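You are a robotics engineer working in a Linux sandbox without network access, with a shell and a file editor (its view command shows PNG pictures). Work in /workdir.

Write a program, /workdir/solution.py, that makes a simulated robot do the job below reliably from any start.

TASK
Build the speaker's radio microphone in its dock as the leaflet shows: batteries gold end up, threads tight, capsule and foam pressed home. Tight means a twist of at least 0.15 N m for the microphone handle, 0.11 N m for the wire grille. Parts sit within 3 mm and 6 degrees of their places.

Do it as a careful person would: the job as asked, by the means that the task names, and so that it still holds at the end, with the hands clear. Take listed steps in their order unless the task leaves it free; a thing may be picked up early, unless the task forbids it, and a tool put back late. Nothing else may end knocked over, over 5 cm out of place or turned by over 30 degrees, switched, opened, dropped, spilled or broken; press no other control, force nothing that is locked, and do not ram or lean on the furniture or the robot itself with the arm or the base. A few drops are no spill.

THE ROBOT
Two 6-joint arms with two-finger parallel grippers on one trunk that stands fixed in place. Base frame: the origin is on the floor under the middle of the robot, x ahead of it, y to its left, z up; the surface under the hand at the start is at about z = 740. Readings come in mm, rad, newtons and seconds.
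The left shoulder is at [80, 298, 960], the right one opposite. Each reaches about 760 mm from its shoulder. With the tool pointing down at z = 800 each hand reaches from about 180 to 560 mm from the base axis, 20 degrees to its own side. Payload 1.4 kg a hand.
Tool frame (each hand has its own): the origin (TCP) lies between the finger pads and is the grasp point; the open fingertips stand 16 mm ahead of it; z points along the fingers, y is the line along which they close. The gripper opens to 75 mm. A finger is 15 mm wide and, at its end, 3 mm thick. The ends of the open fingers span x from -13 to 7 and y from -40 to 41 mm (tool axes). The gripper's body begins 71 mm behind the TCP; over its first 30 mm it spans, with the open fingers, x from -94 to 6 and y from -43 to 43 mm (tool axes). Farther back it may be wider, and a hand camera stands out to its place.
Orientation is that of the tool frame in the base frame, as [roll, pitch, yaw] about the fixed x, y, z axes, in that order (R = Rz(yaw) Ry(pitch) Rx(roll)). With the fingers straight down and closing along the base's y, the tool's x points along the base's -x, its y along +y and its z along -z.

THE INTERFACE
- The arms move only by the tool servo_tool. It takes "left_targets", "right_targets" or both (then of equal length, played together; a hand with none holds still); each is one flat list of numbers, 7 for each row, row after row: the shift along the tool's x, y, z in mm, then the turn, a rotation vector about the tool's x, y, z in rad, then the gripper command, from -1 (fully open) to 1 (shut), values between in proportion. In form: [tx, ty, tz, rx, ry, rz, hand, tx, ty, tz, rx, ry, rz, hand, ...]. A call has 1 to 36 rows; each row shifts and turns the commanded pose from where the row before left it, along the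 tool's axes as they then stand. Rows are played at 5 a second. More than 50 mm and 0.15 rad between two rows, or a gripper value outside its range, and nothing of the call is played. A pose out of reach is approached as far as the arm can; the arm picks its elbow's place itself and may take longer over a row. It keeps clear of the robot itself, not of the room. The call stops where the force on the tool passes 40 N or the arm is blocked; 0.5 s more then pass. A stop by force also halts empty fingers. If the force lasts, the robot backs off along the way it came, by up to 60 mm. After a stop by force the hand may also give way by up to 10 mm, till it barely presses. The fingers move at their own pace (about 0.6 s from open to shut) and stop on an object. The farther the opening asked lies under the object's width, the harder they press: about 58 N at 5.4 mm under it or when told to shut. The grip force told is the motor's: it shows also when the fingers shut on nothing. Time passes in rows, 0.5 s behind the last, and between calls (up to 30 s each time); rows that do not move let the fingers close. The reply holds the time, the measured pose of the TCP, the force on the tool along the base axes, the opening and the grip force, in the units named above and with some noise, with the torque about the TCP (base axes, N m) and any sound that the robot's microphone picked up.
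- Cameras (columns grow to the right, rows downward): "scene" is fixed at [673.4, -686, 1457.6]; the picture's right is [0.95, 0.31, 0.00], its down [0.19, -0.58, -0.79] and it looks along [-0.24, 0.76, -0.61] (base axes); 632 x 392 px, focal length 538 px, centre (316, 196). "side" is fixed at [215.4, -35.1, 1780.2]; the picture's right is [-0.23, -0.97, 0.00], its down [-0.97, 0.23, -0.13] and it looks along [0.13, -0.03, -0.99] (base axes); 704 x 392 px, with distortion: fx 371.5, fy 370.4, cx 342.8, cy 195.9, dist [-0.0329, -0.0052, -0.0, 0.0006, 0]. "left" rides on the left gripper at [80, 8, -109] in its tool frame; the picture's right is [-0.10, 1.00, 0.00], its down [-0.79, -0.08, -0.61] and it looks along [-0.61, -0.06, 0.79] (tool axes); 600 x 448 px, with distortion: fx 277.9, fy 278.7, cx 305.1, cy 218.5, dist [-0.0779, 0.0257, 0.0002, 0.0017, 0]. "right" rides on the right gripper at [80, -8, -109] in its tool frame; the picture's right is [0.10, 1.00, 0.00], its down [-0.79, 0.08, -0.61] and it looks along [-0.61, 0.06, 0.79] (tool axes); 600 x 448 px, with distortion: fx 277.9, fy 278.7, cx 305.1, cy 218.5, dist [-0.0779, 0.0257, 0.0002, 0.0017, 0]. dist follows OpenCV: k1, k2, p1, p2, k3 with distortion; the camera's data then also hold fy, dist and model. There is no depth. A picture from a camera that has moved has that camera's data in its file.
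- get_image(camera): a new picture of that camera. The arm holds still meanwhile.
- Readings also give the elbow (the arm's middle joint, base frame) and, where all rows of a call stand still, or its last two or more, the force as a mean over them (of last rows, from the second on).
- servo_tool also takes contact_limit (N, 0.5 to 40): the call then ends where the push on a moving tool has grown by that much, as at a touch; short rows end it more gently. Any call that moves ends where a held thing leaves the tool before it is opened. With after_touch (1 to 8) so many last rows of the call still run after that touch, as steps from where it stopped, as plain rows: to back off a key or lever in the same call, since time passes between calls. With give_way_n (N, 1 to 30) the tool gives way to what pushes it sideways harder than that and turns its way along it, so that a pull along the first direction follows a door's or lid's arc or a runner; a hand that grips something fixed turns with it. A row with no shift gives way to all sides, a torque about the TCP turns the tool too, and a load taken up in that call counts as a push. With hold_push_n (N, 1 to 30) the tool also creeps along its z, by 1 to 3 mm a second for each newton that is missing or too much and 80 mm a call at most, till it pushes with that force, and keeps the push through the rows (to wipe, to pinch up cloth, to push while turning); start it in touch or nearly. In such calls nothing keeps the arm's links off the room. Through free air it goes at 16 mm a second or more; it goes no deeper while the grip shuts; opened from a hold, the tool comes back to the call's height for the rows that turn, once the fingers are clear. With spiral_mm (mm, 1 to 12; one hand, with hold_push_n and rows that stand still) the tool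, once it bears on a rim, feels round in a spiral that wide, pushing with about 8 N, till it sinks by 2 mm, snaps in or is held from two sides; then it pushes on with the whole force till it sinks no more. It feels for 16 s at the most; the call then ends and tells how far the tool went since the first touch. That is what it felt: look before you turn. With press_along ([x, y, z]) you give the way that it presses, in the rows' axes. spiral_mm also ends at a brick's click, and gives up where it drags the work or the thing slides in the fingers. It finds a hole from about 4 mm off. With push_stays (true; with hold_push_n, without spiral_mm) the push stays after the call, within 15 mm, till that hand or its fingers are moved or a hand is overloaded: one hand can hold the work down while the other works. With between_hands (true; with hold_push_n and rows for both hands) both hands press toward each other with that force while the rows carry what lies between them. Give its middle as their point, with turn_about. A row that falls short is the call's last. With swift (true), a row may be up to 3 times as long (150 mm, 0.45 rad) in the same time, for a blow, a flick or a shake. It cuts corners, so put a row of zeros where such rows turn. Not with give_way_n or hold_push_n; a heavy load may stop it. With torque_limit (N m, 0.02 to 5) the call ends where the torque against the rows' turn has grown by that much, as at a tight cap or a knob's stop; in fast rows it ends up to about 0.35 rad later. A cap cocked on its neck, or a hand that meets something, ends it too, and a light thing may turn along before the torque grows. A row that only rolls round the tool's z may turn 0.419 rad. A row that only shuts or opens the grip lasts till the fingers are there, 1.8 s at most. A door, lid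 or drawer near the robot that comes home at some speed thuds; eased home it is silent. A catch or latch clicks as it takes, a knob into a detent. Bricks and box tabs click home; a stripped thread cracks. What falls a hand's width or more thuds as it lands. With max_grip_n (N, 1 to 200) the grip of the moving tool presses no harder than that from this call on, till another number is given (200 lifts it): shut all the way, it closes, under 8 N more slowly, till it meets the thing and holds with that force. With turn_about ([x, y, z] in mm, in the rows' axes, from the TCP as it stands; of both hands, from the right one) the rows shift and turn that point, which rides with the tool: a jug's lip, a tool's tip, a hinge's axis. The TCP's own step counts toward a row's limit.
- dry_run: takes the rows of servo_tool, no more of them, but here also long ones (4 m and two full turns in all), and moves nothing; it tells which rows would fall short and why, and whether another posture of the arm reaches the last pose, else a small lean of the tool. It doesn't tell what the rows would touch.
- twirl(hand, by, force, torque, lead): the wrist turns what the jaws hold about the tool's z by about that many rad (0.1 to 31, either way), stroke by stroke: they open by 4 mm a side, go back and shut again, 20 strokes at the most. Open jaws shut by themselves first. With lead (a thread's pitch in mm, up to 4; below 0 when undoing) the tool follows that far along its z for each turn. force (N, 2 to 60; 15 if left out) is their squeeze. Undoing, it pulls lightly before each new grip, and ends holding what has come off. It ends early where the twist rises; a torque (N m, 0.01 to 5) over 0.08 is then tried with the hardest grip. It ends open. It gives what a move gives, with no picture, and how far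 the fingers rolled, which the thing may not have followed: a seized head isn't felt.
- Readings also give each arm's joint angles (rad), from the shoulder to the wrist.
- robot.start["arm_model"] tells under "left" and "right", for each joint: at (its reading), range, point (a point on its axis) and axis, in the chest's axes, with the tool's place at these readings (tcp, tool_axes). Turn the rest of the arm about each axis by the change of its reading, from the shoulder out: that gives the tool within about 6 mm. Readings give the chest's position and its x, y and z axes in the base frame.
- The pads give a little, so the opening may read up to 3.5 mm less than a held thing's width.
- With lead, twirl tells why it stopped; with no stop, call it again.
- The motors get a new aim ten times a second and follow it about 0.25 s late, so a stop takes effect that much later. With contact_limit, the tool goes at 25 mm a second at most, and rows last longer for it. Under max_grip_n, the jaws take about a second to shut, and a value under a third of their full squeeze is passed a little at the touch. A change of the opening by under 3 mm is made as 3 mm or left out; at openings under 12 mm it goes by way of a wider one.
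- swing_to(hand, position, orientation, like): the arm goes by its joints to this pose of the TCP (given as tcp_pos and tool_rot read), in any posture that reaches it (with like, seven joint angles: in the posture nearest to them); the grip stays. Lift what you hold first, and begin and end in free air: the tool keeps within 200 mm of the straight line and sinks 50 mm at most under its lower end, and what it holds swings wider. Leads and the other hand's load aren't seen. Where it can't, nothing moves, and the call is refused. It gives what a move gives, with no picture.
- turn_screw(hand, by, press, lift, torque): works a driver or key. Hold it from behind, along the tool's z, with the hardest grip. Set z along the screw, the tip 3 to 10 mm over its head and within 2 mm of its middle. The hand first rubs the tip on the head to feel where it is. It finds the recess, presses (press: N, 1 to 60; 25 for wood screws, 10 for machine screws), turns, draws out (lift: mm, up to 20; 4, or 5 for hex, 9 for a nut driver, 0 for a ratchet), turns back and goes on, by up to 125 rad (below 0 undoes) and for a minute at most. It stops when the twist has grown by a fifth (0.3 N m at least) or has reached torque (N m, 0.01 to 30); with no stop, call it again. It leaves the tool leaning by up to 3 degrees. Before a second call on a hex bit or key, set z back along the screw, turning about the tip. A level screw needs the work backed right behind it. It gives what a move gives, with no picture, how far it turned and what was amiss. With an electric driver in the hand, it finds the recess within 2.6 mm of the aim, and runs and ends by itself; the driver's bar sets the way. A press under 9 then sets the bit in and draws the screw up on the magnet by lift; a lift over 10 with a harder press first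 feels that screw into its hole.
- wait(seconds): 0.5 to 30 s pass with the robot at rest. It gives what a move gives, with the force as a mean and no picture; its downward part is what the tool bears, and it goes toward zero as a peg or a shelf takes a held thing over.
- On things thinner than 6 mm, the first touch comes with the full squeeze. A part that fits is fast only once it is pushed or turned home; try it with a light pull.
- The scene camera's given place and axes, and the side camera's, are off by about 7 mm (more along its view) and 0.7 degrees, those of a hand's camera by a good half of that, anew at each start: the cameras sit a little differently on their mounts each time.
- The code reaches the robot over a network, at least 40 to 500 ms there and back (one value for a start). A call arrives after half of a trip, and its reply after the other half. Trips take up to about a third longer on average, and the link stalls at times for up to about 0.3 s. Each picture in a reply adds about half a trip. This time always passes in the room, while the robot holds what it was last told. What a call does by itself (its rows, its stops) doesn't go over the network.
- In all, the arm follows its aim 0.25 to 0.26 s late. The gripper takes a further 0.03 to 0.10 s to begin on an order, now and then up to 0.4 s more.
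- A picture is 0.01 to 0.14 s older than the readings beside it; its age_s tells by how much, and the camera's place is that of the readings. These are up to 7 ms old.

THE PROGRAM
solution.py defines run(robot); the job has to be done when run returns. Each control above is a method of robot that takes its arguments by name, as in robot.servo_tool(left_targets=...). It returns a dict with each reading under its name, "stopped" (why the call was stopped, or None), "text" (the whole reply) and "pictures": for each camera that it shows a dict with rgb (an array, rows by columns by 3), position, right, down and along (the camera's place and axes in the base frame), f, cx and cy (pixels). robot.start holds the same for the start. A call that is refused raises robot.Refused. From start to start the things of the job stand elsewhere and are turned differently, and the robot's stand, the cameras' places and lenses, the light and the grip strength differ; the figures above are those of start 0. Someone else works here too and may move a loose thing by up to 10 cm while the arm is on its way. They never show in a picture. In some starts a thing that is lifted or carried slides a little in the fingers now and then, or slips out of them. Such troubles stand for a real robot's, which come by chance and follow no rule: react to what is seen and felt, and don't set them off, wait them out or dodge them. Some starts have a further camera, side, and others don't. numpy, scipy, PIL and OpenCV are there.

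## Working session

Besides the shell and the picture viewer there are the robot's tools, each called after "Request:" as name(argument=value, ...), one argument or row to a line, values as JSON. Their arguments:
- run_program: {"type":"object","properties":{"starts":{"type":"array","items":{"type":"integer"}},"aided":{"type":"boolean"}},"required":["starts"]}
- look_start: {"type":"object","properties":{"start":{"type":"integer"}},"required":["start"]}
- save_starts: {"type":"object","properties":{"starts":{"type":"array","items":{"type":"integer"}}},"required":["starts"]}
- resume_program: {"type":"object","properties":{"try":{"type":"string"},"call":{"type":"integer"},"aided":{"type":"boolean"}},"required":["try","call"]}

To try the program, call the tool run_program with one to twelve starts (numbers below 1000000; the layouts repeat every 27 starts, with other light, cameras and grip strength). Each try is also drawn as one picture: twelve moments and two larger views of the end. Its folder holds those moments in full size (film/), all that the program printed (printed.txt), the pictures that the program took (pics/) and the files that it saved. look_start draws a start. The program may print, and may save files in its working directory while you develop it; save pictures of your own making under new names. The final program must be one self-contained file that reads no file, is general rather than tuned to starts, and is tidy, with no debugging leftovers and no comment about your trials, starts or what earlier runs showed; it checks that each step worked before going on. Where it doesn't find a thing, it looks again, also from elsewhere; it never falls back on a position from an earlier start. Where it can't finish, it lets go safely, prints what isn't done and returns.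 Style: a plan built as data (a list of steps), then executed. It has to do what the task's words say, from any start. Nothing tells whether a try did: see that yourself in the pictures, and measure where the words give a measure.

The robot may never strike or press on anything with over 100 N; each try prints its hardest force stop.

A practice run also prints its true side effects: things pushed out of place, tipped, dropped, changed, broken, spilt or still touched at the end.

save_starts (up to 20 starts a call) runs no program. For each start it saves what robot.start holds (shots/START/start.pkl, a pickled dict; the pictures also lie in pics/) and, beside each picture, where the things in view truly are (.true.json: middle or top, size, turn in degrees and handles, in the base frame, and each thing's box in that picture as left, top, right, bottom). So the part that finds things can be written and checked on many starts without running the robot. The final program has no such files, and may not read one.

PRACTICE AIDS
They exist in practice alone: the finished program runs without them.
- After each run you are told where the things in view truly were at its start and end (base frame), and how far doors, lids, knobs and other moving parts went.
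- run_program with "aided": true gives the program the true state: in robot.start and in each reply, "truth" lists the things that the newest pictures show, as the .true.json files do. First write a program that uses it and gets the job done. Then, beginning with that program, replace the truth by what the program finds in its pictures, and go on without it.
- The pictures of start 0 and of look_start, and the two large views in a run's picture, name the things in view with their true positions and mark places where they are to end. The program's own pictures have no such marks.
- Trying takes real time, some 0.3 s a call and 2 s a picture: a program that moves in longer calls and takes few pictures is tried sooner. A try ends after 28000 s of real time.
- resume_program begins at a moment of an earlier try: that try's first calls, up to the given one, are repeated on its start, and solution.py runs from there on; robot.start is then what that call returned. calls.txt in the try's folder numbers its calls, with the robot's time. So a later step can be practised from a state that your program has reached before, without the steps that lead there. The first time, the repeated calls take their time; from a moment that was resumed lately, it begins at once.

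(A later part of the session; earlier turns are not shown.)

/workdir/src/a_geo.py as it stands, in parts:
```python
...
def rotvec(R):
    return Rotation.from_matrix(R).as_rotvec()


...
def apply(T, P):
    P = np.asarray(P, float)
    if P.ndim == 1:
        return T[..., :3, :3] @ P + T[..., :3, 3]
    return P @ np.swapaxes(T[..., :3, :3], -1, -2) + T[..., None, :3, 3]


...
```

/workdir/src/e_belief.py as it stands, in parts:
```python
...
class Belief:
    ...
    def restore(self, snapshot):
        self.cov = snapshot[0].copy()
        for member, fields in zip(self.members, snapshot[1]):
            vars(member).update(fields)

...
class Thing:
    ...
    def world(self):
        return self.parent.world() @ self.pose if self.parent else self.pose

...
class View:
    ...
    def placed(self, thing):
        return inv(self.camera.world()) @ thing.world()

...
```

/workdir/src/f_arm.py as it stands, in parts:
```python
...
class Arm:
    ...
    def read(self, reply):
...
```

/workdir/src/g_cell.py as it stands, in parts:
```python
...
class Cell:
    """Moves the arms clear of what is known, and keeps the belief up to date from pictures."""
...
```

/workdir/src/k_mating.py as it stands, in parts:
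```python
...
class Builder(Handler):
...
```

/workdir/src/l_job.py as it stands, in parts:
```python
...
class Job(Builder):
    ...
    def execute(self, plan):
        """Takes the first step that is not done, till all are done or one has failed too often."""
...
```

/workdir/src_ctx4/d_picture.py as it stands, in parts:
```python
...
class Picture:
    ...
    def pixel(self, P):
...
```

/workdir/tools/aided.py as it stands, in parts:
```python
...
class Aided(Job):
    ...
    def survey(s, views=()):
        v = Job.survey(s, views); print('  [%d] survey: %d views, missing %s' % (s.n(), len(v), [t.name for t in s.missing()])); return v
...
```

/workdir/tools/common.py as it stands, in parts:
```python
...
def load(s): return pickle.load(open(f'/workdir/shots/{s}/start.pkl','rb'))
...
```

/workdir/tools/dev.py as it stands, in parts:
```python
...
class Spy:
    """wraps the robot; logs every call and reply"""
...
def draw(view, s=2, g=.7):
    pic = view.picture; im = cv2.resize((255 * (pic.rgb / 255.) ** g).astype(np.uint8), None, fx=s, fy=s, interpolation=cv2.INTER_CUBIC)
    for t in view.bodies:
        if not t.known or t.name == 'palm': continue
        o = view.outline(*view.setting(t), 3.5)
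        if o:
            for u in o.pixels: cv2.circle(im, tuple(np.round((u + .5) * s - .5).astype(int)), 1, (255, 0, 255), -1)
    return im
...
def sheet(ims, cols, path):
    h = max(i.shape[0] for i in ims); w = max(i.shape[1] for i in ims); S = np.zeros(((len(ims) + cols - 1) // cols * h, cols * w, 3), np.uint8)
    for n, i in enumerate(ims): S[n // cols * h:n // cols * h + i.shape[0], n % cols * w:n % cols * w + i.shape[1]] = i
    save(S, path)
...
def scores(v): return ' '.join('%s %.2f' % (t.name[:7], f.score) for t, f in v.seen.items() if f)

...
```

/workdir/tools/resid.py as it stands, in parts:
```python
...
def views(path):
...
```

Request:
run_program(
  starts=[3,1],
  aided=true,
)

```text
start 3: the program ran to its end; ended at 401 s after 194 calls; force stops 0; side effects: none; picture: runs/027_start3/film.png
truly, at the start (base frame, mm): microphone dock middle [453.0, -104.0, 755.0], turned -95.0 degrees; battery barrel middle [524.0, 99.0, 778.0], turned -72.0 degrees; slim battery middle [306.0, -145.0, 765.0], turned 48.0 degrees; slim battery middle [333.0, 187.0, 765.0], turned 20.0 degrees; six-sided ring middle [552.0, 178.0, 744.0], turned 111.0 degrees; channel ring middle [614.0, 73.0, 744.0], turned -170.0 degrees; microphone handle middle [318.0, -66.0, 760.0], turned 19.0 degrees; microphone capsule middle [510.0, 30.0, 751.0], turned -73.0 degrees; wire grille middle [621.0, -174.0, 766.0], turned -179.0 degrees; foam windscreen middle [495.0, -268.0, 763.0], turned -55.0 degrees; pizza box left front ear middle [315.0, 374.0, 741.0], turned to -0.0 degrees (shut 90.0, open 0.0); pizza box left side middle [315.0, 491.0, 741.0], turned to 0.0 degrees (shut 90.0, open 0.0); pizza box front wall middle [426.0, 374.0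, 741.0], turned to -0.0 degrees (shut 90.0, open 0.0); pizza box middle [426.0, 491.0, 741.0], turned 0.0 degrees; pizza box wall top middle [426.0, 346.0, 741.0], turned to -0.0 degrees (shut 90.0, open 0.0); capsule holder middle [398.0, -222.0, 748.0], turned -90.0 degrees
truly, at the end (base frame, mm): microphone dock middle [364.0, -333.0, 755.0], turned -121.0 degrees; battery barrel middle [364.0, -333.0, 788.0], turned -120.0 degrees; slim battery middle [306.0, -145.0, 765.0], turned 48.0 degrees; slim battery middle [333.0, 187.0, 765.0], turned 20.0 degrees; six-sided ring middle [552.0, 178.0, 744.0], turned 111.0 degrees; channel ring middle [614.0, 73.0, 744.0], turned -170.0 degrees; microphone handle middle [318.0, -66.0, 760.0], turned 19.0 degrees; microphone capsule middle [510.0, 30.0, 751.0], turned -73.0 degrees; wire grille middle [621.0, -174.0, 766.0], turned -179.0 degrees; foam windscreen middle [495.0, -268.0, 763.0], turned -55.0 degrees; pizza box left side middle [315.0, 491.0, 741.0], turned to 0.0 degrees (shut 90.0, open 0.0); folded blue t-shirt middle [389.0, -587.0, 769.0], turned -89.0 degrees; pizza box left front ear middle [315.0, 374.0, 741.0], turned to -0.0 degrees (shut 90.0, open 0.0); folded blue t-shirt middle [385.0, -585.0, 749.0], turned -91.0 degrees; pizza box left back ear middle [315.0, 607.0, 741.0], turned to 0.0 degrees (shut 90.0, open 0.0); pizza box middle [426.0, 491.0, 741.0], turned 0.0 degrees
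truly, parts that move: pizza box left front ear turns from 90 (shut) to 0 (open) degrees: -0 at the start, -0 to -0 on the way, -0 at the end; pizza box left side turns from 90 (shut) to 0 (open) degrees: 0 at the start, 0 to 0 on the way, 0 at the end; pizza box front wall turns from 90 (shut) to 0 (open) degrees: -0 at the start, -0 to -0 on the way, -0 at the end; pizza box wall top turns from 90 (shut) to 0 (open) degrees: -0 at the start, -0 to -0 on the way, -0 at the end; pizza box inner wall turns from 90 (shut) to 0 (open) degrees: 0 at the start, 0 to 0 on the way, 0 at the end; pizza box right front ear turns from 90 (shut) to 0 (open) degrees: -0 at the start, -0 to -0 on the way, -0 at the end; pizza box left back ear turns from 90 (shut) to 0 (open) degrees: 0 at the start, 0 to 0 on the way, 0 at the end
Setback: the battery is not where it should be.
Setback: the battery is not where it should be.
Setback: the battery is not where it should be.
Setback: the battery is not where it should be.
Setback: the battery is not where it should be.
Setback: the battery is not where it should be.
Setback: the battery is not where it should be.
Not done: battery, battery, handle, six-sided ring, channel ring, capsule, grille, foam

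start 1: the program ran to its end; ended at 625 s after 395 calls; force stops 0; side effects: none; picture: runs/027_start1/film.png
truly, at the start (base frame, mm): microphone dock middle [669.0, -142.0, 755.0], turned -149.0 degrees; battery barrel middle [555.0, 180.0, 778.0], turned -165.0 degrees; slim battery middle [394.0, -258.0, 765.0], turned 100.0 degrees; slim battery middle [550.0, -275.0, 765.0], turned 34.0 degrees; six-sided ring middle [649.0, 67.0, 744.0], turned -90.0 degrees; channel ring middle [514.0, -145.0, 744.0], turned 77.0 degrees; microphone handle middle [438.0, -104.0, 760.0], turned 70.0 degrees; microphone capsule middle [419.0, 59.0, 751.0], turned 176.0 degrees; wire grille middle [496.0, -307.0, 766.0], turned 2.0 degrees; foam windscreen middle [681.0, -325.0, 763.0], turned -81.0 degrees; pizza box left front ear middle [415.0, 374.0, 741.0], turned to -0.0 degrees (shut 90.0, open 0.0); pizza box left side middle [415.0, 491.0, 741.0], turned to 0.0 degrees (shut 90.0, open 0.0); capsule holder middle [498.0, -222.0, 748.0], turned -90.0 degrees; pizza box front wall middle [526.0, 374.0, 741.0], turned to -0.0 degrees (shut 90.0, open 0.0); pizza box left back ear middle [415.0, 607.0, 741.0], turned to 0.0 degrees (shut 90.0, open 0.0); pizza box wall top middle [526.0, 346.0, 741.0], turned to -0.0 degrees (shut 90.0, open 0.0)
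truly, at the end (base frame, mm): microphone dock middle [402.0, -330.0, 755.0], turned -137.0 degrees; battery barrel middle [402.0, -330.0, 788.0], turned 41.0 degrees; slim battery middle [395.0, -335.0, 813.0], turned 11.0 degrees; slim battery middle [408.0, -325.0, 813.0], turned -57.0 degrees; six-sided ring middle [403.0, -97.0, 744.0], turned -135.0 degrees; channel ring middle [514.0, -145.0, 744.0], turned 77.0 degrees; microphone handle middle [402.0, -330.0, 867.0], turned -32.0 degrees; microphone capsule middle [419.0, 59.0, 751.0], turned 176.0 degrees; wire grille middle [496.0, -307.0, 766.0], turned 2.0 degrees; foam windscreen middle [681.0, -325.0, 763.0], turned -81.0 degrees; pizza box left side middle [415.0, 491.0, 741.0], turned to 0.0 degrees (shut 90.0, open 0.0); pizza box left front ear middle [415.0, 374.0, 741.0], turned to -0.0 degrees (shut 90.0, open 0.0); pizza box left back ear middle [415.0, 607.0, 741.0], turned to 0.0 degrees (shut 90.0, open 0.0); folded blue t-shirt middle [489.0, -587.0, 769.0], turned -89.0 degrees; folded blue t-shirt middle [485.0, -585.0, 749.0], turned -91.0 degrees; pizza box middle [526.0, 491.0, 741.0], turned 0.0 degrees
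truly, parts that move: pizza box left front ear turns from 90 (shut) to 0 (open) degrees: -0 at the start, -0 to -0 on the way, -0 at the end; pizza box left side turns from 90 (shut) to 0 (open) degrees: 0 at the start, 0 to 0 on the way, 0 at the end; pizza box front wall turns from 90 (shut) to 0 (open) degrees: -0 at the start, -0 to -0 on the way, -0 at the end; pizza box left back ear turns from 90 (shut) to 0 (open) degrees: 0 at the start, 0 to 0 on the way, 0 at the end; pizza box wall top turns from 90 (shut) to 0 (open) degrees: -0 at the start, -0 to -0 on the way, -0 at the end; pizza box inner wall turns from 90 (shut) to 0 (open) degrees: 0 at the start, 0 to 0 on the way, 0 at the end; pizza box right front ear turns from 90 (shut) to 0 (open) degrees: -0 at the start, -0 to -0 on the way, -0 at the end
Setback: the battery is not where it should be.
Setback: the battery is not where it should be.
Setback: the handle is not where it should be.
While recovering, the right arm was stopped: stopped in row 1 (right hand): the held thing left the tool; the commanded pose is now the measured one.
Setback: something is in the way of the left hand.
Setback: the six-sided ring is not where it should be.
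While recovering, the six-sided ring is not where it should be.
While recovering, the six-sided ring is not where it should be.
While recovering, the six-sided ring is not where it should be.
Setback: the six-sided ring has slipped out.
Setback: the six-sided ring is not where it should be.
While recovering, the six-sided ring is not where it should be.
While recovering, the six-sided ring is not where it should be.
While recovering, the six-sided ring is not where it should be.
Setback: the six-sided ring has slipped out.
Setback: the six-sided ring is not where it should be.
While recovering, the six-sided ring is not where it should be.
While recovering, the six-sided ring is not where it should be.
While recovering, the six-sided ring is not where it should be.
Setback: the six-sided ring has slipped out.
Not done: six-sided ring, channel ring, capsule, grille, foam
```

```bash
cd /workdir; cut -c1-210 runs/027_start3/out.txt | head -40; echo; cut -c1-230 runs/027_start1/out.txt | grep -v checkpoint | head -90
```

```text
  [26] survey: 12 views, missing []
== checkpoint 26 at call 26
STEP dock
  pick dock right cost 0.9 opening 75 direct True
  [28] r w75.0 dock:0.66/523/1.0    dock est [ 432.2 -104.1  754.8] tilt 0.1 yaw 87 | true [453.0, -104.0, 755.0] tilt 0 yaw -95.0 z [740.0, 770.0]
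  [35] r w61.2 dock:0.69/553/0.9    dock est [ 431.3 -104.6  788.9] tilt 0.8 yaw 85 | true [453.0, -104.0, 789.0] tilt 0 yaw -95.0 z [773.0, 804.0]
  [37] r w61.2 dock:0.68/553/0.9    dock est [ 348.6 -339.1  799.1] tilt 0.9 yaw 60 | true [370.0, -338.0, 797.0] tilt 1 yaw -121.0 z [781.0, 814.0]
  [44] r w75.0 dock:0.70/500/1.0    dock est [ 343.2 -334.   754.9] tilt 0.1 yaw 61 | true [364.0, -333.0, 755.0] tilt 0 yaw -121.0 z [740.0, 770.0]
== checkpoint 44 at call 44
STEP barrel
  pick barrel right cost 4.1 opening 58 direct True
  [48] r w58.0 barrel:0.72/267/1.0    barrel est [502.4 101.  778.3] tilt 0.2 yaw 109 | true [524.0, 99.0, 778.0] tilt 0 yaw -72.0 z [740.0, 817.0]
  [58] r w35.1 barrel:0.60/262/0.9    barrel est [499.6 100.8 822.3] tilt 1.1 yaw 109 | true [517.0, 94.0, 821.0] tilt 1 yaw -71.0 z [782.0, 860.0]
  [60] r w35.1 barrel:0.58/262/0.9 dock:0.66/402/0.8    barrel est [ 336.  -335.9  825.9] tilt 1.1 yaw 61 | true [359.0, -334.0, 824.0] tilt 1 yaw -119.0 z [786.0, 863.0]
  [64] r w35.1 barrel:0.57/263/0.9 dock:0.63/405/0.8    barrel est [ 342.6 -334.6  812.1] tilt 0.2 yaw 60 | true [365.0, -333.0, 811.0] tilt 0 yaw -120.0 z [773.0, 850.0]
  [71] r w35.1 barrel:0.59/264/0.9 dock:0.65/404/0.8    barrel est [ 343.4 -335.   813. ] tilt 0.1 yaw 60 | true [365.0, -334.0, 812.0] tilt 0 yaw -120.0 z [774.0, 851.0]
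  [76] r w35.1 barrel:0.61/264/0.9 dock:0.64/404/0.8    barrel est [ 343.1 -334.   812.8] tilt 0.3 yaw 60 | true [365.0, -333.0, 812.0] tilt 0 yaw -120.0 z [774.0, 851.0]
  [82] r w35.1 barrel:0.59/262/0.9 dock:0.66/404/0.8    barrel est [ 343.8 -333.9  813. ] tilt 0.3 yaw 60 | true [366.0, -332.0, 813.0] tilt 0 yaw -120.0 z [774.0, 851.0]
  [87] r w35.1 barrel:0.58/262/0.9 dock:0.64/403/0.8    barrel est [ 342.1 -334.4  812.9] tilt 0.1 yaw 60 | true [364.0, -333.0, 812.0] tilt 0 yaw -120.0 z [774.0, 851.0]
  [92] r w35.1 barrel:0.60/260/0.9 dock:0.64/404/0.8    barrel est [ 342.8 -334.6  813.4] tilt 0.2 yaw 60 | true [364.0, -333.0, 813.0] tilt 1 yaw -120.0 z [774.0, 852.0]
  [97] r w35.1 barrel:0.63/261/0.9 dock:0.64/403/0.8    barrel est [ 341.8 -334.9  813.8] tilt 0.3 yaw 60 | true [363.0, -334.0, 814.0] tilt 1 yaw -120.0 z [775.0, 852.0]
  [101] r w35.1 barrel:0.61/263/0.9 dock:0.64/405/0.8    barrel est [ 342.5 -333.9  813.1] tilt 0.4 yaw 60 | true [364.0, -332.0, 813.0] tilt 1 yaw -120.0 z [774.0, 852.0]
  [105] r w35.1 barrel:0.61/266/0.9 dock:0.66/401/0.8    barrel est [ 341.8 -334.7  812.6] tilt 0.4 yaw 59 | true [363.0, -333.0, 813.0] tilt 1 yaw -120.0 z [774.0, 852.0]
  [111] r w35.1 barrel:0.58/263/0.9 dock:0.65/404/0.8    barrel est [ 343.2 -334.6  812.7] tilt 0.3 yaw 59 | true [364.0, -333.0, 813.0] tilt 1 yaw -120.0 z [774.0, 852.0]
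  [117] r w50.1 barrel:0.60/241/0.9    barrel est [ 342.6 -333.9  787.6] tilt 0.2 yaw 60 | true [364.0, -333.0, 788.0] tilt 0 yaw -120.0 z [749.0, 826.0]
== checkpoint 117 at call 117
STEP battery
  pick battery right cost 1.6 opening 35 direct True
  [119] r w35.3 battery:0.32/77/1.0    battery est [311.1 185.2 765. ] tilt 0.0 yaw 0 | true [333.0, 187.0, 765.0] tilt 0 yaw 20.0 z [740.0, 790.0]
Setback: the battery is not where it should be.
  [120] review at [311.1 185.2 765. ]
  [127] survey: 3 views, missing []
== checkpoint 127 at call 127
STEP battery
  pick battery right cost 1.7 opening 35 direct True
  [132] r w35.3 battery:0.21/71/1.0    battery est [314.8 187.5 765. ] tilt 0.0 yaw -0 | true [333.0, 187.0, 765.0] tilt 0 yaw 20.0 z [740.0, 790.0]
Setback: the battery is not where it should be.
  [133] review at [314.8 187.5 765. ]
  [140] survey: 3 views, missing []
== checkpoint 140 at call 140

  [26] survey: 12 views, missing []
STEP dock
  pick dock right cost 5.3 opening 75 direct True
  [28] r w74.9 dock:0.71/432/0.9    dock est [ 668.1 -137.2  754.8] tilt 0.1 yaw 33 | true [669.0, -142.0, 755.0] tilt 0 yaw -149.0 z [740.0, 770.0]
  [38] r w60.5 dock:0.74/417/0.9    dock est [ 659.3 -138.3  783. ] tilt 1.2 yaw 33 | true [659.0, -144.0, 783.0] tilt 1 yaw -148.0 z [767.0, 799.0]
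  [40] r w60.5 dock:0.74/417/0.9    dock est [ 403.9 -328.4  800.4] tilt 0.8 yaw 45 | true [403.0, -331.0, 801.0] tilt 1 yaw -136.0 z [785.0, 817.0]
  [47] r w74.5 dock:0.79/330/0.4    dock est [ 403.1 -328.   754.8] tilt 0.1 yaw 45 | true [401.0, -331.0, 755.0] tilt 0 yaw -136.0 z [740.0, 770.0]
STEP barrel
  pick barrel right cost 13.5 opening 58 direct False
  [49] r w57.6 barrel:0.81/275/0.8    barrel est [551.4 183.7 778.3] tilt 0.0 yaw 16 | true [555.0, 180.0, 778.0] tilt 0 yaw -165.0 z [740.0, 817.0]
  [55] r w34.9 barrel:0.78/208/0.9    barrel est [550.9 183.8 824.2] tilt 0.5 yaw 15 | true [554.0, 179.0, 825.0] tilt 0 yaw -165.0 z [786.0, 863.0]
  [57] r w34.9 barrel:0.82/211/0.9    barrel est [ 603.9 -192.9  815.6] tilt 0.4 yaw -30 | true [604.0, -198.0, 816.0] tilt 0 yaw 149.0 z [777.0, 854.0]
  [63] r w51.8 barrel:0.83/279/0.8    barrel est [ 603.1 -191.1  778.4] tilt 0.1 yaw -30 | true [603.0, -197.0, 778.0] tilt 0 yaw 150.0 z [740.0, 817.0]
  pick barrel right cost 3.8 opening 58 direct True
  [65] r w58.0 barrel:0.83/291/1.0    barrel est [ 603.3 -191.3  778.3] tilt 0.1 yaw -30 | true [603.0, -197.0, 778.0] tilt 0 yaw 150.0 z [740.0, 817.0]
  [71] r w34.9 barrel:0.74/282/0.9    barrel est [ 601.8 -190.6  827.5] tilt 0.8 yaw -30 | true [601.0, -196.0, 828.0] tilt 1 yaw 150.0 z [789.0, 867.0]
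  [73] r w34.9 barrel:0.72/290/0.9 dock:0.67/390/0.7    barrel est [ 403.  -328.3  821. ] tilt 2.3 yaw -136 | true [401.0, -331.0, 821.0] tilt 2 yaw 42.0 z [782.0, 861.0]
  [75] r w34.9 barrel:0.71/293/0.9 dock:0.71/384/0.7    barrel est [ 404.  -329.1  813.5] tilt 0.2 yaw -136 | true [402.0, -332.0, 814.0] tilt 0 yaw 42.0 z [775.0, 853.0]
  [82] r w50.0 barrel:0.70/253/0.9    barrel est [ 403.4 -327.8  787.5] tilt 0.2 yaw -137 | true [402.0, -331.0, 788.0] tilt 0 yaw 43.0 z [749.0, 826.0]
STEP battery
  pick battery right cost 1.0 opening 35 direct True
  [84] r w34.9 battery:0.71/86/1.0    battery est [ 551.4 -270.2  764.9] tilt 0.1 yaw 0 | true [550.0, -275.0, 765.0] tilt 0 yaw 34.0 z [740.0, 790.0]
  [91] r w13.0 battery:0.86/73/0.7    battery est [ 551.9 -269.9  806. ] tilt 0.7 yaw -0 | true [550.0, -274.0, 806.0] tilt 0 yaw 34.0 z [781.0, 832.0]
  [93] r w13.0 battery:0.88/72/0.7 dock:0.72/362/0.8    battery est [ 406.7 -320.8  871.6] tilt 0.1 yaw -92 | true [405.0, -324.0, 871.0] tilt 1 yaw -58.0 z [846.0, 897.0]
  [97] r w13.0 battery:0.88/72/0.7 dock:0.73/377/0.8    battery est [ 407.8 -322.4  855.7] tilt 0.3 yaw -91 | true [406.0, -326.0, 856.0] tilt 1 yaw -58.0 z [830.0, 881.0]
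  [102] r w13.0 battery:0.88/72/0.7 dock:0.71/380/0.8    battery est [ 408.4 -323.2  855.2] tilt 0.1 yaw -91 | true [407.0, -326.0, 855.0] tilt 1 yaw -57.0 z [830.0, 881.0]
  [109] r w13.0 battery:0.89/72/0.7 dock:0.71/379/0.8    battery est [ 409.9 -322.2  857. ] tilt 0.3 yaw -90 | true [408.0, -325.0, 857.0] tilt 1 yaw -57.0 z [831.0, 882.0]
  [115] r w21.2 battery:0.05/44/0.5    battery est [ 409.2 -322.3  813.2] tilt 0.1 yaw -91 | true [407.0, -325.0, 813.0] tilt 0 yaw -53.0 z [788.0, 839.0]
Setback: the battery is not where it should be.
  [116] review at [ 409.2 -322.3  813.2]
  [122] survey: 3 views, missing []
STEP battery
STEP battery
  pick battery right cost 1.0 opening 35 direct True
  [124] r w34.9 battery:0.78/86/1.0    battery est [ 395.4 -255.2  765. ] tilt 0.1 yaw 0 | true [394.0, -258.0, 765.0] tilt 0 yaw 100.0 z [740.0, 790.0]
  [129] r w13.0 battery:0.88/74/0.7    battery est [ 395.8 -255.4  807.3] tilt 1.2 yaw 0 | true [394.0, -259.0, 807.0] tilt 0 yaw 99.0 z [782.0, 833.0]
  [131] r w13.0 battery:0.86/73/0.7 dock:0.73/347/0.8    battery est [ 397.  -331.5  867.4] tilt 0.9 yaw -90 | true [395.0, -335.0, 868.0] tilt 0 yaw 9.0 z [842.0, 893.0]
  [135] r w13.0 battery:0.82/72/0.7 dock:0.71/350/0.8    battery est [ 396.7 -333.   855.6] tilt 0.1 yaw -90 | true [395.0, -336.0, 856.0] tilt 1 yaw 8.0 z [830.0, 881.0]
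  [141] r w13.0 battery:0.82/72/0.7 dock:0.71/353/0.8    battery est [ 398.3 -333.8  856.8] tilt 0.4 yaw -90 | true [396.0, -337.0, 857.0] tilt 2 yaw 8.0 z [832.0, 883.0]
  [146] r w13.0 battery:0.86/71/0.7 dock:0.71/354/0.8    battery est [ 398.6 -333.7  856. ] tilt 0.2 yaw -91 | true [396.0, -337.0, 856.0] tilt 2 yaw 7.0 z [831.0, 882.0]
  [153] r w13.0 battery:0.86/72/0.7 dock:0.73/354/0.8    battery est [ 398.3 -333.1  857.2] tilt 0.5 yaw -91 | true [396.0, -337.0, 858.0] tilt 2 yaw 7.0 z [832.0, 883.0]
  [158] r w13.0 battery:0.87/71/0.7 dock:0.70/354/0.8    battery est [ 396.8 -333.   856. ] tilt 0.1 yaw -92 | true [395.0, -336.0, 856.0] tilt 2 yaw 7.0 z [831.0, 882.0]
  [165] r w13.0 battery:0.86/72/0.7 dock:0.72/354/0.8    battery est [ 399.5 -333.1  858.2] tilt 0.7 yaw -92 | true [397.0, -337.0, 859.0] tilt 2 yaw 6.0 z [833.0, 884.0]
  [168] r w13.0 battery:0.86/71/0.7 dock:0.71/354/0.8    battery est [ 397.  -332.6  855.6] tilt 0.1 yaw -93 | true [395.0, -336.0, 856.0] tilt 2 yaw 6.0 z [831.0, 882.0]
  [175] r w13.0 battery:0.85/72/0.7 dock:0.72/351/0.8    battery est [ 398.7 -335.1  857.7] tilt 0.7 yaw -92 | true [397.0, -339.0, 858.0] tilt 2 yaw 6.0 z [833.0, 884.0]
  [177] r w13.0 battery:0.84/72/0.7 dock:0.72/353/0.8    battery est [ 398.2 -333.   856.7] tilt 0.2 yaw -93 | true [396.0, -337.0, 857.0] tilt 2 yaw 5.0 z [832.0, 883.0]
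  [183] r w13.0 battery:0.85/73/0.7 dock:0.74/351/0.8    battery est [ 397.4 -333.6  857.2] tilt 0.4 yaw -93 | true [395.0, -337.0, 858.0] tilt 2 yaw 5.0 z [832.0, 884.0]
  [190] r w13.0 battery:0.86/73/0.7 dock:0.72/351/0.8    battery est [ 397.6 -333.2  855.9] tilt 0.3 yaw -92 | true [395.0, -337.0, 857.0] tilt 2 yaw 6.0 z [831.0, 882.0]
  [196] r w13.0 battery:0.80/72/0.7 dock:0.71/354/0.8    battery est [ 396.6 -331.8  856.5] tilt 0.3 yaw -93 | true [395.0, -335.0, 857.0] tilt 2 yaw 5.0 z [832.0, 883.0]
  [202] r w21.2 battery:0.05/41/0.5    battery est [ 397.  -332.7  813.2] tilt 0.1 yaw -93 | true [396.0, -336.0, 813.0] tilt 0 yaw 14.0 z [788.0, 839.0]
Setback: the battery is not where it should be.
  [203] review at [ 397.  -332.7  813.2]
  [209] survey: 3 views, missing []
STEP battery
STEP handle
  pick handle right cost 3.2 opening 60 direct True
  [211] r w60.1 handle:0.65/278/0.9    handle est [438.  -99.4 759.4] tilt 89.2 yaw -109 | true [438.0, -104.0, 760.0] tilt 89 yaw 70.0 z [739.0, 780.0]
  [216] r w38.9 handle:0.17/259/1.0    handle est [438.5 -99.2 808.8] tilt 89.1 yaw -117 | true [447.0, -68.0, 766.0] tilt 100 yaw 176.0 z [730.0, 802.0]
Setback: the handle is not where it should be.
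   [217] stopped: stopped in row 1 (right hand): the held thing left the tool; the commanded pose is now the measured one
While recovering, the right arm was stopped: stopped in row 1 (right hand): the held thing left the tool; the commanded pose is now the measured one.
  [219] review at [440.9 -92.5 760. ]
  [225] survey: 3 views, missing []
STEP handle
  pick handle right cost 3.1 opening 60 direct True
  [227] r w59.8 handle:0.65/266/1.0    handle est [430.1 -48.5 759.1] tilt 89.4 yaw -110 | true [431.0, -53.0, 760.0] tilt 89 yaw 159.0 z [739.0, 780.0]
  [232] r w38.5 handle:0.65/206/1.0    handle est [431.1 -49.3 809. ] tilt 89.8 yaw -32 | true [432.0, -53.0, 809.0] tilt 90 yaw 159.0 z [789.0, 830.0]
  [234] r w38.5 handle:0.59/204/1.0 dock:0.71/121/0.3    handle est [ 404.2 -326.2  909.1] tilt 0.3 yaw 72 | true [402.0, -329.0, 909.0] tilt 0 yaw -18.0 z [856.0, 961.0]
  [236] r w38.5 handle:0.59/205/1.0 dock:0.74/117/0.3    handle est [ 403.6 -327.2  896.3] tilt 0.4 yaw 73 | true [402.0, -330.0, 895.0] tilt 0 yaw -18.0 z [843.0, 948.0]
  [238] r w38.5 handle:0.60/205/1.0 dock:0.73/120/0.3    handle est [ 404.  -327.4  883.3] tilt 0.1 yaw 73 | true [402.0, -330.0, 882.0] tilt 0 yaw -18.0 z [830.0, 935.0]
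  [245] r w38.5 handle:0.61/207/1.0 dock:0.71/115/0.3    handle est [ 403.  -330.   883.4] tilt 0.4 yaw 72 | true [401.0, -332.0, 882.0] tilt 0 yaw -18.0 z [830.0, 935.0]
  [251] r w52.6 handle:0.69/149/1.0    handle est [ 403.  -327.8  870.9] tilt 0.4 yaw 72 | true [401.0, -330.0, 871.0] tilt 0 yaw -19.0 z [819.0, 924.0]
  [253] r w52.6 handle:0.61/208/1.0    handle est [ 403.1 -327.7  870.8] tilt 0.1 yaw 72 | true [401.0, -330.0, 871.0] tilt 0 yaw -19.0 z [819.0, 924.0]
   [273] stopped: stopped in row 4 (right hand): the torque grew by the amount asked; the commanded pose is now the measured one
   [280] stopped: stopped in row 3 (right hand): the torque grew by the amount asked; the commanded pose is now the measured one
  [289] r w52.2 handle:0.73/211/1.0    handle est [ 403.4 -328.2  867.4] tilt 0.5 yaw 72 | true [402.0, -330.0, 867.0] tilt 0 yaw -32.0 z [815.0, 920.0]
STEP six-sided ring
  pick six-sided ring left cost 12.5 opening 66 direct False
  [292] l w65.9 six-sid:0.91/203/1.0    six-sided ring est [637.9  71.3 744.2] tilt 0.1 yaw 31 | true [605.0, 59.0, 744.0] tilt 0 yaw -88.0 z [740.0, 749.0]
Setback: something is in the way of the left hand.
  [298] review at [637.9  71.3 744.2]
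  [304] survey: 3 views, missing []
STEP six-sided ring
  pick six-sided ring left cost 11.6 opening 66 direct False
  [306] l w65.9 six-sid:0.87/208/1.0    six-sided ring est [584.7  60.6 744. ] tilt 0.1 yaw 34 | true [588.0, 58.0, 744.0] tilt 0 yaw -87.0 z [740.0, 749.0]
  [311] l w43.6 six-sid:0.00/194/0.9    six-sided ring est [582.9  60.4 780.7] tilt 0.4 yaw 33 | true [587.0, 58.0, 744.0] tilt 0 yaw -88.0 z [740.0, 749.0]
Setback: the six-sided ring is not where it should be.
  [314] l w43.6 six-sid:0.00/198/0.9    six-sided ring est [437.8 215.4 784.9] tilt 0.3 yaw 15 | true [587.0, 58.0, 744.0] tilt 0 yaw -88.0 z [740.0, 749.0]
While recovering, the six-sided ring is not where it should be.
  [317] l w43.6 six-sid:0.00/200/0.9    six-sided ring est [434.9 215.9 783.7] tilt 0.2 yaw 15 | true [587.0, 58.0, 744.0] tilt 0 yaw -88.0 z [740.0, 749.0]
```

```bash
cd /workdir; cat > tools/rerun.py <<'EOF'
# replays a logged aided run through the current code from a checkpoint, up to a call; gives the views
exec(open('/workdir/tools/aided.py').read())
class Stop(Exception): pass
class Again:
    class Refused(Exception): pass
    def __init__(s, log, i, end, base=0): s.full, s.i, s.end, s.T, s.start = log, i, end, {}, log[i][2]; s.log = log[:i + 1]; s.base = base
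    note = Spy.note
    def __getattr__(s, name):
        if name.startswith('_'): raise AttributeError
        def f(**k):
            if s.i >= s.end: raise Stop
            s.i += 1
            if s.full[s.i][0] != name: print('DIVERGED at', s.i, name, s.full[s.i][0]); raise Stop
            s.log.append(s.full[s.i]); s.note(s.full[s.i][2]); return s.full[s.i][2]
        return f
def rerun(run, end, quiet=True):
    log = pickle.load(open(f'/workdir/runs/{run}/log.pkl', 'rb'))
    cps = sorted(int(f.split('cp_')[1][:-4]) for f in glob.glob(f'/workdir/runs/{run}/cp_*.pkl'))
    base = cps[0] if len(log) <= cps[-1] else 0
    cp = max(c for c in cps if c < end); R = Again(log, cp - base, end - base, base)
    c = restore(f'/workdir/runs/{run}/cp_{cp}.pkl', R); R.base = base; c.views = []
    look = c.look
    def spy(arm):
        v = look(arm); v.call = c.n(); v.image = draw(v); c.views.append(v); return v
    c.look = spy; c.survey = lambda views=(): (Job.survey(c, views) if views else []); c.measure_field = lambda v: 0
    globals()['checkpoint'] = lambda *a: 0
    out = sys.stdout
    if quiet: sys.stdout = open('/tmp/rerun.txt', 'w')
    try: c.execute(PLAN)
    except Stop: pass
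    finally: sys.stdout = out
    return c
def zoom(v, thing=None, half=110):
    im = v.image
    if thing is None: return im
    u = np.clip((v.picture.pixel(apply(v.placed(thing), thing.shape.middle)) * 2).astype(int), half, np.array(im.shape[1::-1]) - half)
    return cv2.resize(im[u[1] - half:u[1] + half, u[0] - half:u[0] + half], (440, 440), interpolation=cv2.INTER_CUBIC)
PAL = np.array([(0, 0, 0), (120, 100, 70), (200, 200, 220), (255, 255, 0), (0, 200, 0), (150, 50, 0)], np.uint8)
def zoomc(v, thing, half=110):
    im, v.image = v.image, cv2.resize(PAL[v.picture.classes], None, fx=2, fy=2, interpolation=cv2.INTER_NEAREST); z = zoom(v, thing, half); v.image = im; return z
EOF
cat > /tmp/t.py <<'EOF'
exec(open('/workdir/tools/rerun.py').read())
ims=[]
for run,n,k in (('027_start3',119,2),('027_start1',115,2),('027_start1',216,4)):
    c=rerun(run,n); v=c.views[-1]; print(v.call,scores(v)); h=110 if k==2 else 250; ims+=[zoom(v,c.things[k],h),zoomc(v,c.things[k],h)]
sheet(ims[::2]+ims[1::2],3,'view/a.png')
EOF
python3 /tmp/t.py
```

```text
119 cell ho 0.75 handle 0.17 battery 0.33
115 dock 0.69 barrel 0.73 cell ho 0.80 handle 0.82 battery 0.05 grille 0.86 battery 0.83 capsule 0.85 foam 0.53 channel 0.92 six-sid 0.86
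216 handle 0.17 cell ho 0.91 channel 0.88 six-sid 0.84 capsule 0.95
```

View /workdir/view/a.png

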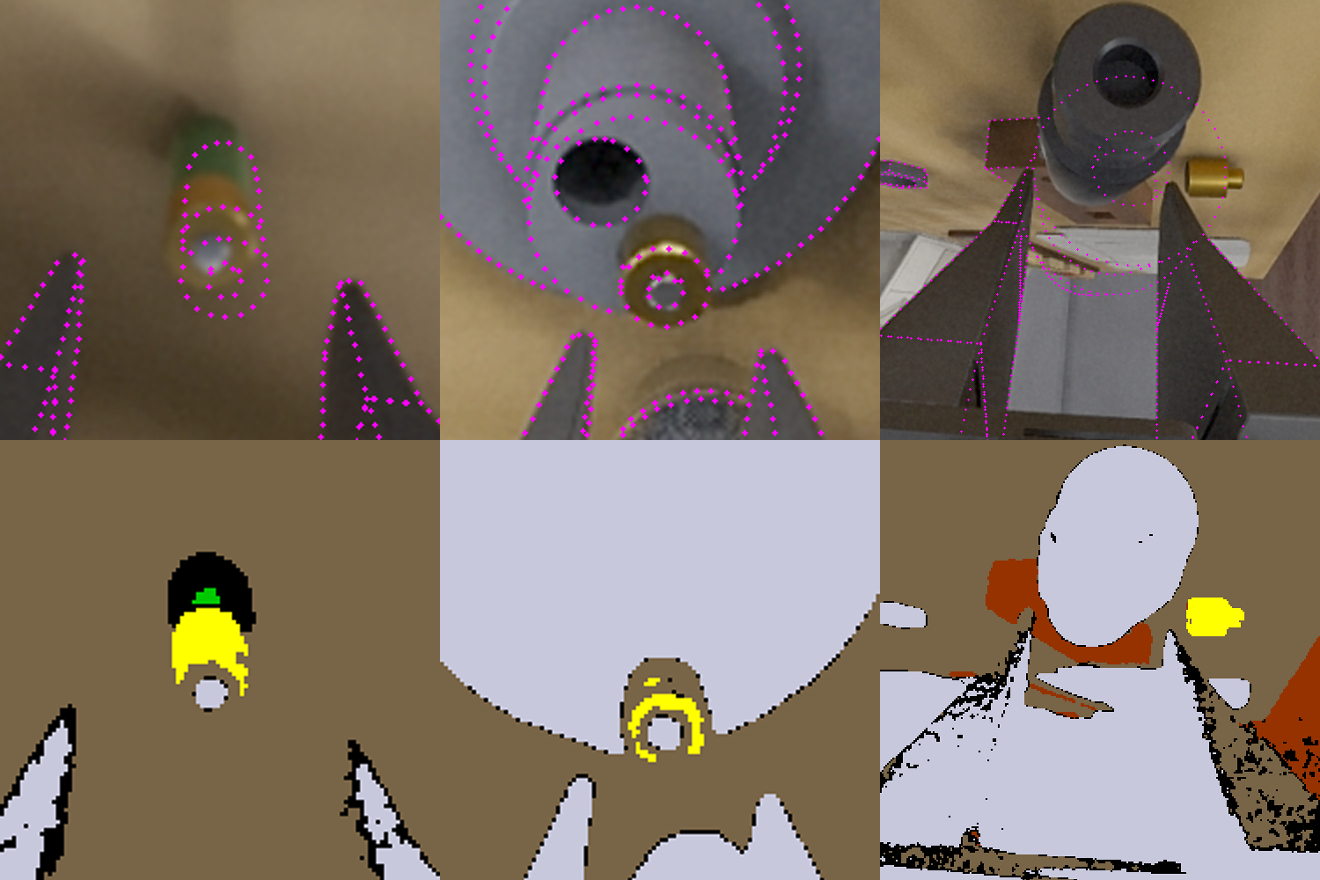

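```bash
cd /workdir; cat > /tmp/t.py <<'EOF'
exec(open('/workdir/tools/rerun.py').read())
run,a,b=sys.argv[1],int(sys.argv[2]),int(sys.argv[3])
ins,fol=Builder.insert,Cell.follow
def insert(s,arm,host,seat):
    s.G=lambda: host.world()@seat
    try: ins(s,arm,host,seat)
    finally: s.G=None
def follow(s,arm,path,*p,**k):
    r=fol(s,arm,path,*p,**k)
    if getattr(s,'G',None) and s.n()>=a:
        G=s.G(); W=arm.load.world(); Wg=arm.fk(path[-1])@arm.load.pose
        tilt=np.degrees(rotvec(W[:3,:3]@G[:3,:3].T))
        print(s.n(),len(s.robot.log[-1][1][arm.name+'_targets'])//7,'goal',(Wg-G)[:3,3],'at',(W-G)[:3,3],'rot',tilt,'F',arm.force,'droop',arm.droop*1e3,file=sys.stderr)
    return r
Builder.insert=insert; Cell.follow=follow
c=rerun(run,b)
EOF
python3 /tmp/t.py 027_start3 60 92; python3 /tmp/t.py 027_start3 109 117;  python3 /tmp/t.py 027_start1 131 170
```

```text
61 2 goal [ 0.  -0.1 26.3] at [-3.3  1.5 22.8] rot [ 0.3  0.5 -0.4] F [ 0.7 -0.3 -1.1] droop [-1.9  3.9 -3.5 -8.7  0.3  4.8]
62 1 goal [ 0.  -0.1 26.3] at [ 1.6  0.6 27.2] rot [ 0.1 -0.5 -0.1] F [ 0.3 -0.2 -1.1] droop [-2.3  5.6 -4.6 -5.8  0.9  3.4]
63 1 goal [ 0.  -0.1 26.3] at [-0.7 -0.4 24.5] rot [ 0.   0.2 -0.1] F [-0.4  0.5  0.5] droop [-1.6  3.2 -5.5 -3.9  1.1  3.7]
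65 4 goal [ 0.  -0.1 12.3] at [ 0.2  0.2 18.8] rot [0.2 0.2 0. ] F [-6.   0.9 14.1] droop [-1.6  3.2 -5.5 -3.9  1.1  3.7]
66 10 goal [ 0.  -0.1 13.3] at [ 0.4  0.8 19.4] rot [ 0.5 -0.2 -0.4] F [-2.1  1.2  6.4] droop [-1.6  3.2 -5.5 -3.9  1.1  3.7]
67 10 goal [ 0.  -0.1 13.3] at [-0.2  0.8 19.1] rot [ 0.5  0.1 -0.4] F [-0.6  0.4  4.8] droop [-1.6  3.2 -5.5 -3.9  1.1  3.7]
68 2 goal [ 0.  -0.1 25.3] at [-0.6 -0.4 24.4] rot [ 0.3  0.  -0.1] F [ 0.1  1.2 -1. ] droop [ 1.1  2.4 -6.3 -3.   4.   4.3]
69 1 goal [ 0.  -0.1 25.3] at [ 1.3 -0.3 26. ] rot [ 0.  -0.2  0.3] F [ 0.8  0.4 -0.6] droop [ 2.   2.6 -5.7 -2.4  5.7  6.7]
70 1 goal [ 0.  -0.1 25.3] at [ 1.1 -0.3 26.1] rot [-0.1 -0.1 -0.2] F [ 0.1 -0.7 -1.1] droop [ 1.3  2.8 -4.6 -2.6  4.1  5. ]
72 6 goal [-0.2  0.1 12.3] at [ 8.4 -1.4 20.2] rot [-0.3 -1.7  0.2] F [-1.1  0.   5.4] droop [ 1.3  2.8 -4.6 -2.6  4.1  5. ]
73 10 goal [ 0.  -0.1 13.3] at [ 9.9 -2.9 21.2] rot [-0.5 -1.9  0. ] F [ 0.4 -0.3  2.2] droop [ 1.3  2.8 -4.6 -2.6  4.1  5. ]
74 10 goal [ 0.  -0.1 13.3] at [12.7 -3.2 21.4] rot [-0.4 -2.2 -0. ] F [ 1.7 -0.3  1.5] droop [ 1.3  2.8 -4.6 -2.6  4.1  5. ]
75 2 goal [ 0.  -0.1 25.3] at [ 0.4  0.2 25.6] rot [-0.   0.1  0.1] F [-0.3  0.5 -1.3] droop [ 0.7  2.2 -3.4 -3.7  4.   5.1]
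77 6 goal [ 0.1 -0.7 12.3] at [ 6.5 -1.6 20. ] rot [-0.1 -1.2  0.2] F [-4.7  0.8 10.8] droop [ 0.7  2.2 -3.4 -3.7  4.   5.1]
78 10 goal [ 0.  -0.1 13.3] at [ 9.4 -2.1 19.9] rot [-0.3 -1.6  0.5] F [-2.9  0.5  6.1] droop [ 0.7  2.2 -3.4 -3.7  4.   5.1]
79 10 goal [ 0.  -0.1 13.3] at [10.7 -2.3 20.1] rot [-0.3 -2.   0.2] F [-2.4  0.8  6.2] droop [ 0.7  2.2 -3.4 -3.7  4.   5.1]
80 2 goal [ 0.  -0.1 25.3] at [ 1.   1.4 24.7] rot [ 0.1 -0.1  0.5] F [-0.5  0.1 -0.6] droop [-0.9  0.5 -3.2 -1.8  5.4  6.6]
81 1 goal [ 0.  -0.1 25.3] at [ 1.  -0.2 25.5] rot [ 0.2 -0.   0.2] F [-0.4 -0.7  0.1] droop [ 0.4 -0.9 -1.4 -2.3  7.6  8.2]
83 6 goal [ 0.6  0.7 12.3] at [ 6.6 -0.6 19.7] rot [-0.2 -1.1 -0.2] F [-3.   0.1  9.7] droop [ 0.4 -0.9 -1.4 -2.3  7.6  8.2]
84 10 goal [ 0.  -0.1 13.3] at [ 7.2 -1.4 20. ] rot [-0.4 -1.6 -0. ] F [-2.3  0.2  4.6] droop [ 0.4 -0.9 -1.4 -2.3  7.6  8.2]
85 10 goal [ 0.  -0.1 13.3] at [ 8.5 -2.2 19.9] rot [-0.4 -1.6 -0.1] F [-2.9 -0.3  6.5] droop [ 0.4 -0.9 -1.4 -2.3  7.6  8.2]
86 2 goal [ 0.  -0.1 25.3] at [-0.1 -0.6 25.6] rot [-0.  -0.2  0. ] F [-1.2  1.6 -0.5] droop [ 1.2  0.7 -2.9 -1.3  8.1  9.2]
88 6 goal [-1.2 -0.3 12.3] at [ 0.1 -0.6 17.2] rot [-0.1  0.  -0.2] F [-4.3  0.3  8.3] droop [ 1.2  0.7 -2.9 -1.3  8.1  9.2]
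89 5 goal [ 0.  -0.1 -3. ] at [-0.7  0.5 13.7] rot [ 0.1  0.2 -0.3] F [-12.3   0.5  28.9] droop [ 1.2  0.7 -2.9 -1.3  8.1  9.2]
90 4 goal [ 0.  -0.1 25.3] at [-1.4 -0.1 24.7] rot [ 0.   0.2 -0.2] F [-0.7  1.  -0.8] droop [ 1.4  1.3 -4.2 -1.5  7.6  8.3]
91 1 goal [ 0.  -0.1 25.3] at [ 0.3 -0.3 25.9] rot [ 0.  -0.1 -0.2] F [-0.2  0.3 -1. ] droop [ 1.6  2.1 -3.9 -1.9  7.2  7. ]
132 2 goal [-0. -0. 44.] at [ 3.  -0.7 48.1] rot [-0.1 -0.1 -0.2] F [ 0.2 -0.7  3.9] droop [  1.3  -5.8  23.8 -21.5  -0.6   4.7]
133 1 goal [-0. -0. 44.] at [-1.2  0.1 40.7] rot [-0.1 -0.1 -0.1] F [ 1.7 -0.7 -0.1] droop [ 1.1 -5.3  9.9 -7.5 -1.2  3.5]
134 1 goal [-0. -0. 44.] at [-1.8  0.1 42.4] rot [ 0.1  0.1 -0. ] F [-0.8 -0.2 -0.6] droop [ 1.4 -4.5  5.9 -5.2 -0.7  3.6]
136 6 goal [-0. -0. 30.] at [ 1.6 -0.4 36.8] rot [-0.  -0.7 -0. ] F [-1.   0.7  4.9] droop [ 1.4 -4.5  5.9 -5.2 -0.7  3.6]
137 10 goal [-0. -0. 31.] at [ 1.9  1.  37.5] rot [ 0.2 -0.9 -0.1] F [ 0.7 -0.5  3.9] droop [ 1.4 -4.5  5.9 -5.2 -0.7  3.6]
138 10 goal [-0. -0. 31.] at [ 1.9  0.5 37.4] rot [-0.  -0.5 -0.2] F [1.5 0.3 2.2] droop [ 1.4 -4.5  5.9 -5.2 -0.7  3.6]
139 2 goal [-0. -0. 43.] at [-0.7  1.  41.6] rot [0.1 0.2 0.3] F [ 0.9 -0.3 -0.7] droop [ 0.3 -5.8  5.3 -5.  -0.4  4.3]
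140 1 goal [-0. -0. 43.] at [ 0.7 -0.9 43.6] rot [-0.1 -0.3  0. ] F [ 0.3  0.5 -1.1] droop [ 1.  -4.6  4.8 -3.7 -0.8  5.1]
142 6 goal [-0.2  0.2 30. ] at [ 3.2 -0.2 36.9] rot [-0.2 -0.7 -0.2] F [0.3 0.3 6.3] droop [ 1.  -4.6  4.8 -3.7 -0.8  5.1]
143 10 goal [-0. -0. 31.] at [ 3.  -1.2 37.3] rot [-0.2 -0.9 -0.1] F [ 2.  -0.2  2.9] droop [ 1.  -4.6  4.8 -3.7 -0.8  5.1]
144 10 goal [-0. -0. 31.] at [ 3.2 -1.1 37.4] rot [-0.1 -1.  -0.4] F [2.  0.4 1.8] droop [ 1.  -4.6  4.8 -3.7 -0.8  5.1]
145 2 goal [-0. -0. 43.] at [ 1.   0.8 42.9] rot [ 0.2 -0.  -0.2] F [-0.9 -0.2 -1.3] droop [ 1.  -6.   6.8 -4.2  0.5  3.7]
147 6 goal [ 0.  -0.6 30. ] at [ 2.1 -1.1 37. ] rot [-0.1 -0.4  0.2] F [ 0.1 -0.2  6.9] droop [ 1.  -6.   6.8 -4.2  0.5  3.7]
148 10 goal [-0. -0. 31.] at [ 2.  -2.  36.9] rot [-0.3 -0.6 -0.2] F [-0.3  1.   4.4] droop [ 1.  -6.   6.8 -4.2  0.5  3.7]
149 10 goal [-0. -0. 31.] at [ 2.  -1.6 37. ] rot [-0.3 -0.9 -0.3] F [ 0.  -0.2  3.9] droop [ 1.  -6.   6.8 -4.2  0.5  3.7]
150 2 goal [-0. -0. 43.] at [-0.2  0.8 41.7] rot [ 0.1  0.1 -0. ] F [-0.5 -0.3 -0.6] droop [ 0.3 -7.1  6.1 -3.1  0.8  2.9]
151 1 goal [-0. -0. 43.] at [ 0.9  1.1 43.5] rot [ 0.2 -0.1  0.5] F [ 0.3 -0.7 -0.9] droop [-0.5 -7.4  7.6 -3.8  2.4  5.7]
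152 1 goal [-0. -0. 43.] at [ 0.8 -0.5 43.8] rot [-0.2 -0.3 -0.3] F [ 0.9 -0.8 -0.3] droop [-0.6 -5.7  6.7 -2.1  1.   3.8]
154 6 goal [ 0.5  0.7 30. ] at [ 1.3 -0.1 36.9] rot [-0.3 -0.3  0.1] F [-0.1  0.1  4.8] droop [-0.6 -5.7  6.7 -2.1  1.   3.8]
155 10 goal [-0. -0. 31.] at [ 1.1 -0.6 36.9] rot [ 0.  -0.4 -0.2] F [-1.4 -0.4  3.5] droop [-0.6 -5.7  6.7 -2.1  1.   3.8]
156 10 goal [-0. -0. 31.] at [ 1.  -0.6 36.7] rot [-0.1 -0.6 -0.3] F [-1.   0.1  4.3] droop [-0.6 -5.7  6.7 -2.1  1.   3.8]
157 2 goal [-0. -0. 43.] at [-0.7  0.1 42.7] rot [ 0.   0.1 -0.2] F [-0.8 -0.7  0.1] droop [-0.4 -6.   6.5 -2.6  1.   2.4]
159 6 goal [-1.2 -0.2 30. ] at [ 1.2 -0.7 36.8] rot [ 0.1 -0.6  0.2] F [-1.7  0.5  5.1] droop [-0.4 -6.   6.5 -2.6  1.   2.4]
160 10 goal [-0. -0. 31.] at [ 1.6  0.9 36.8] rot [-0.  -0.7  0.3] F [ 0.1 -0.2  3.2] droop [-0.4 -6.   6.5 -2.6  1.   2.4]
161 10 goal [-0. -0. 31.] at [ 1.4  0.5 36.7] rot [ 0.  -0.7  0.1] F [-0.2  0.1  3.1] droop [-0.4 -6.   6.5 -2.6  1.   2.4]
162 2 goal [-0. -0. 43.] at [-2.8  1.1 39.8] rot [0.1 0.3 0.1] F [-0.2  0.  -0.7] droop [-1.2 -5.5 -7.8  1.5  1.4  2. ]
163 1 goal [-0. -0. 43.] at [ 3.1  0.4 45.8] rot [ 0.1 -0.7  0.3] F [0.8 0.1 1.3] droop [-1.7 -3.  -6.1  2.4  2.3  3.9]
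164 1 goal [-0. -0. 43.] at [ 2.4  0.  44.9] rot [ 0.  -0.5 -0.1] F [0.4 0.3 0. ] droop [-1.7 -2.2 -3.8  2.4  2.4  3.1]
166 1 goal [-0. -0. 43.] at [-1.3  1.1 40.9] rot [0.1 0.5 0.2] F [ 0.4  0.2 -0.7] droop [-2.7 -5.3 -3.1  1.   2.8  3.3]
167 1 goal [-0. -0. 43.] at [-0.5  0.8 42.5] rot [0.1 0.1 0.1] F [ 1.2 -0.2 -0.7] droop [-3.4 -5.9 -3.3  0.7  3.2  3.4]
169 6 goal [ 1.2 -0.8 30. ] at [ 2.  -1.5 36.9] rot [ 0.  -0.4  0. ] F [-1.2 -0.1  4.5] droop [-3.4 -5.9 -3.3  0.7  3.2  3.4]
170 10 goal [-0. -0. 31.] at [ 2.2 -0.5 37.1] rot [ 0.  -0.3  0.3] F [1.2 0.4 6.2] droop [-3.4 -5.9 -3.3  0.7  3.2  3.4]
```

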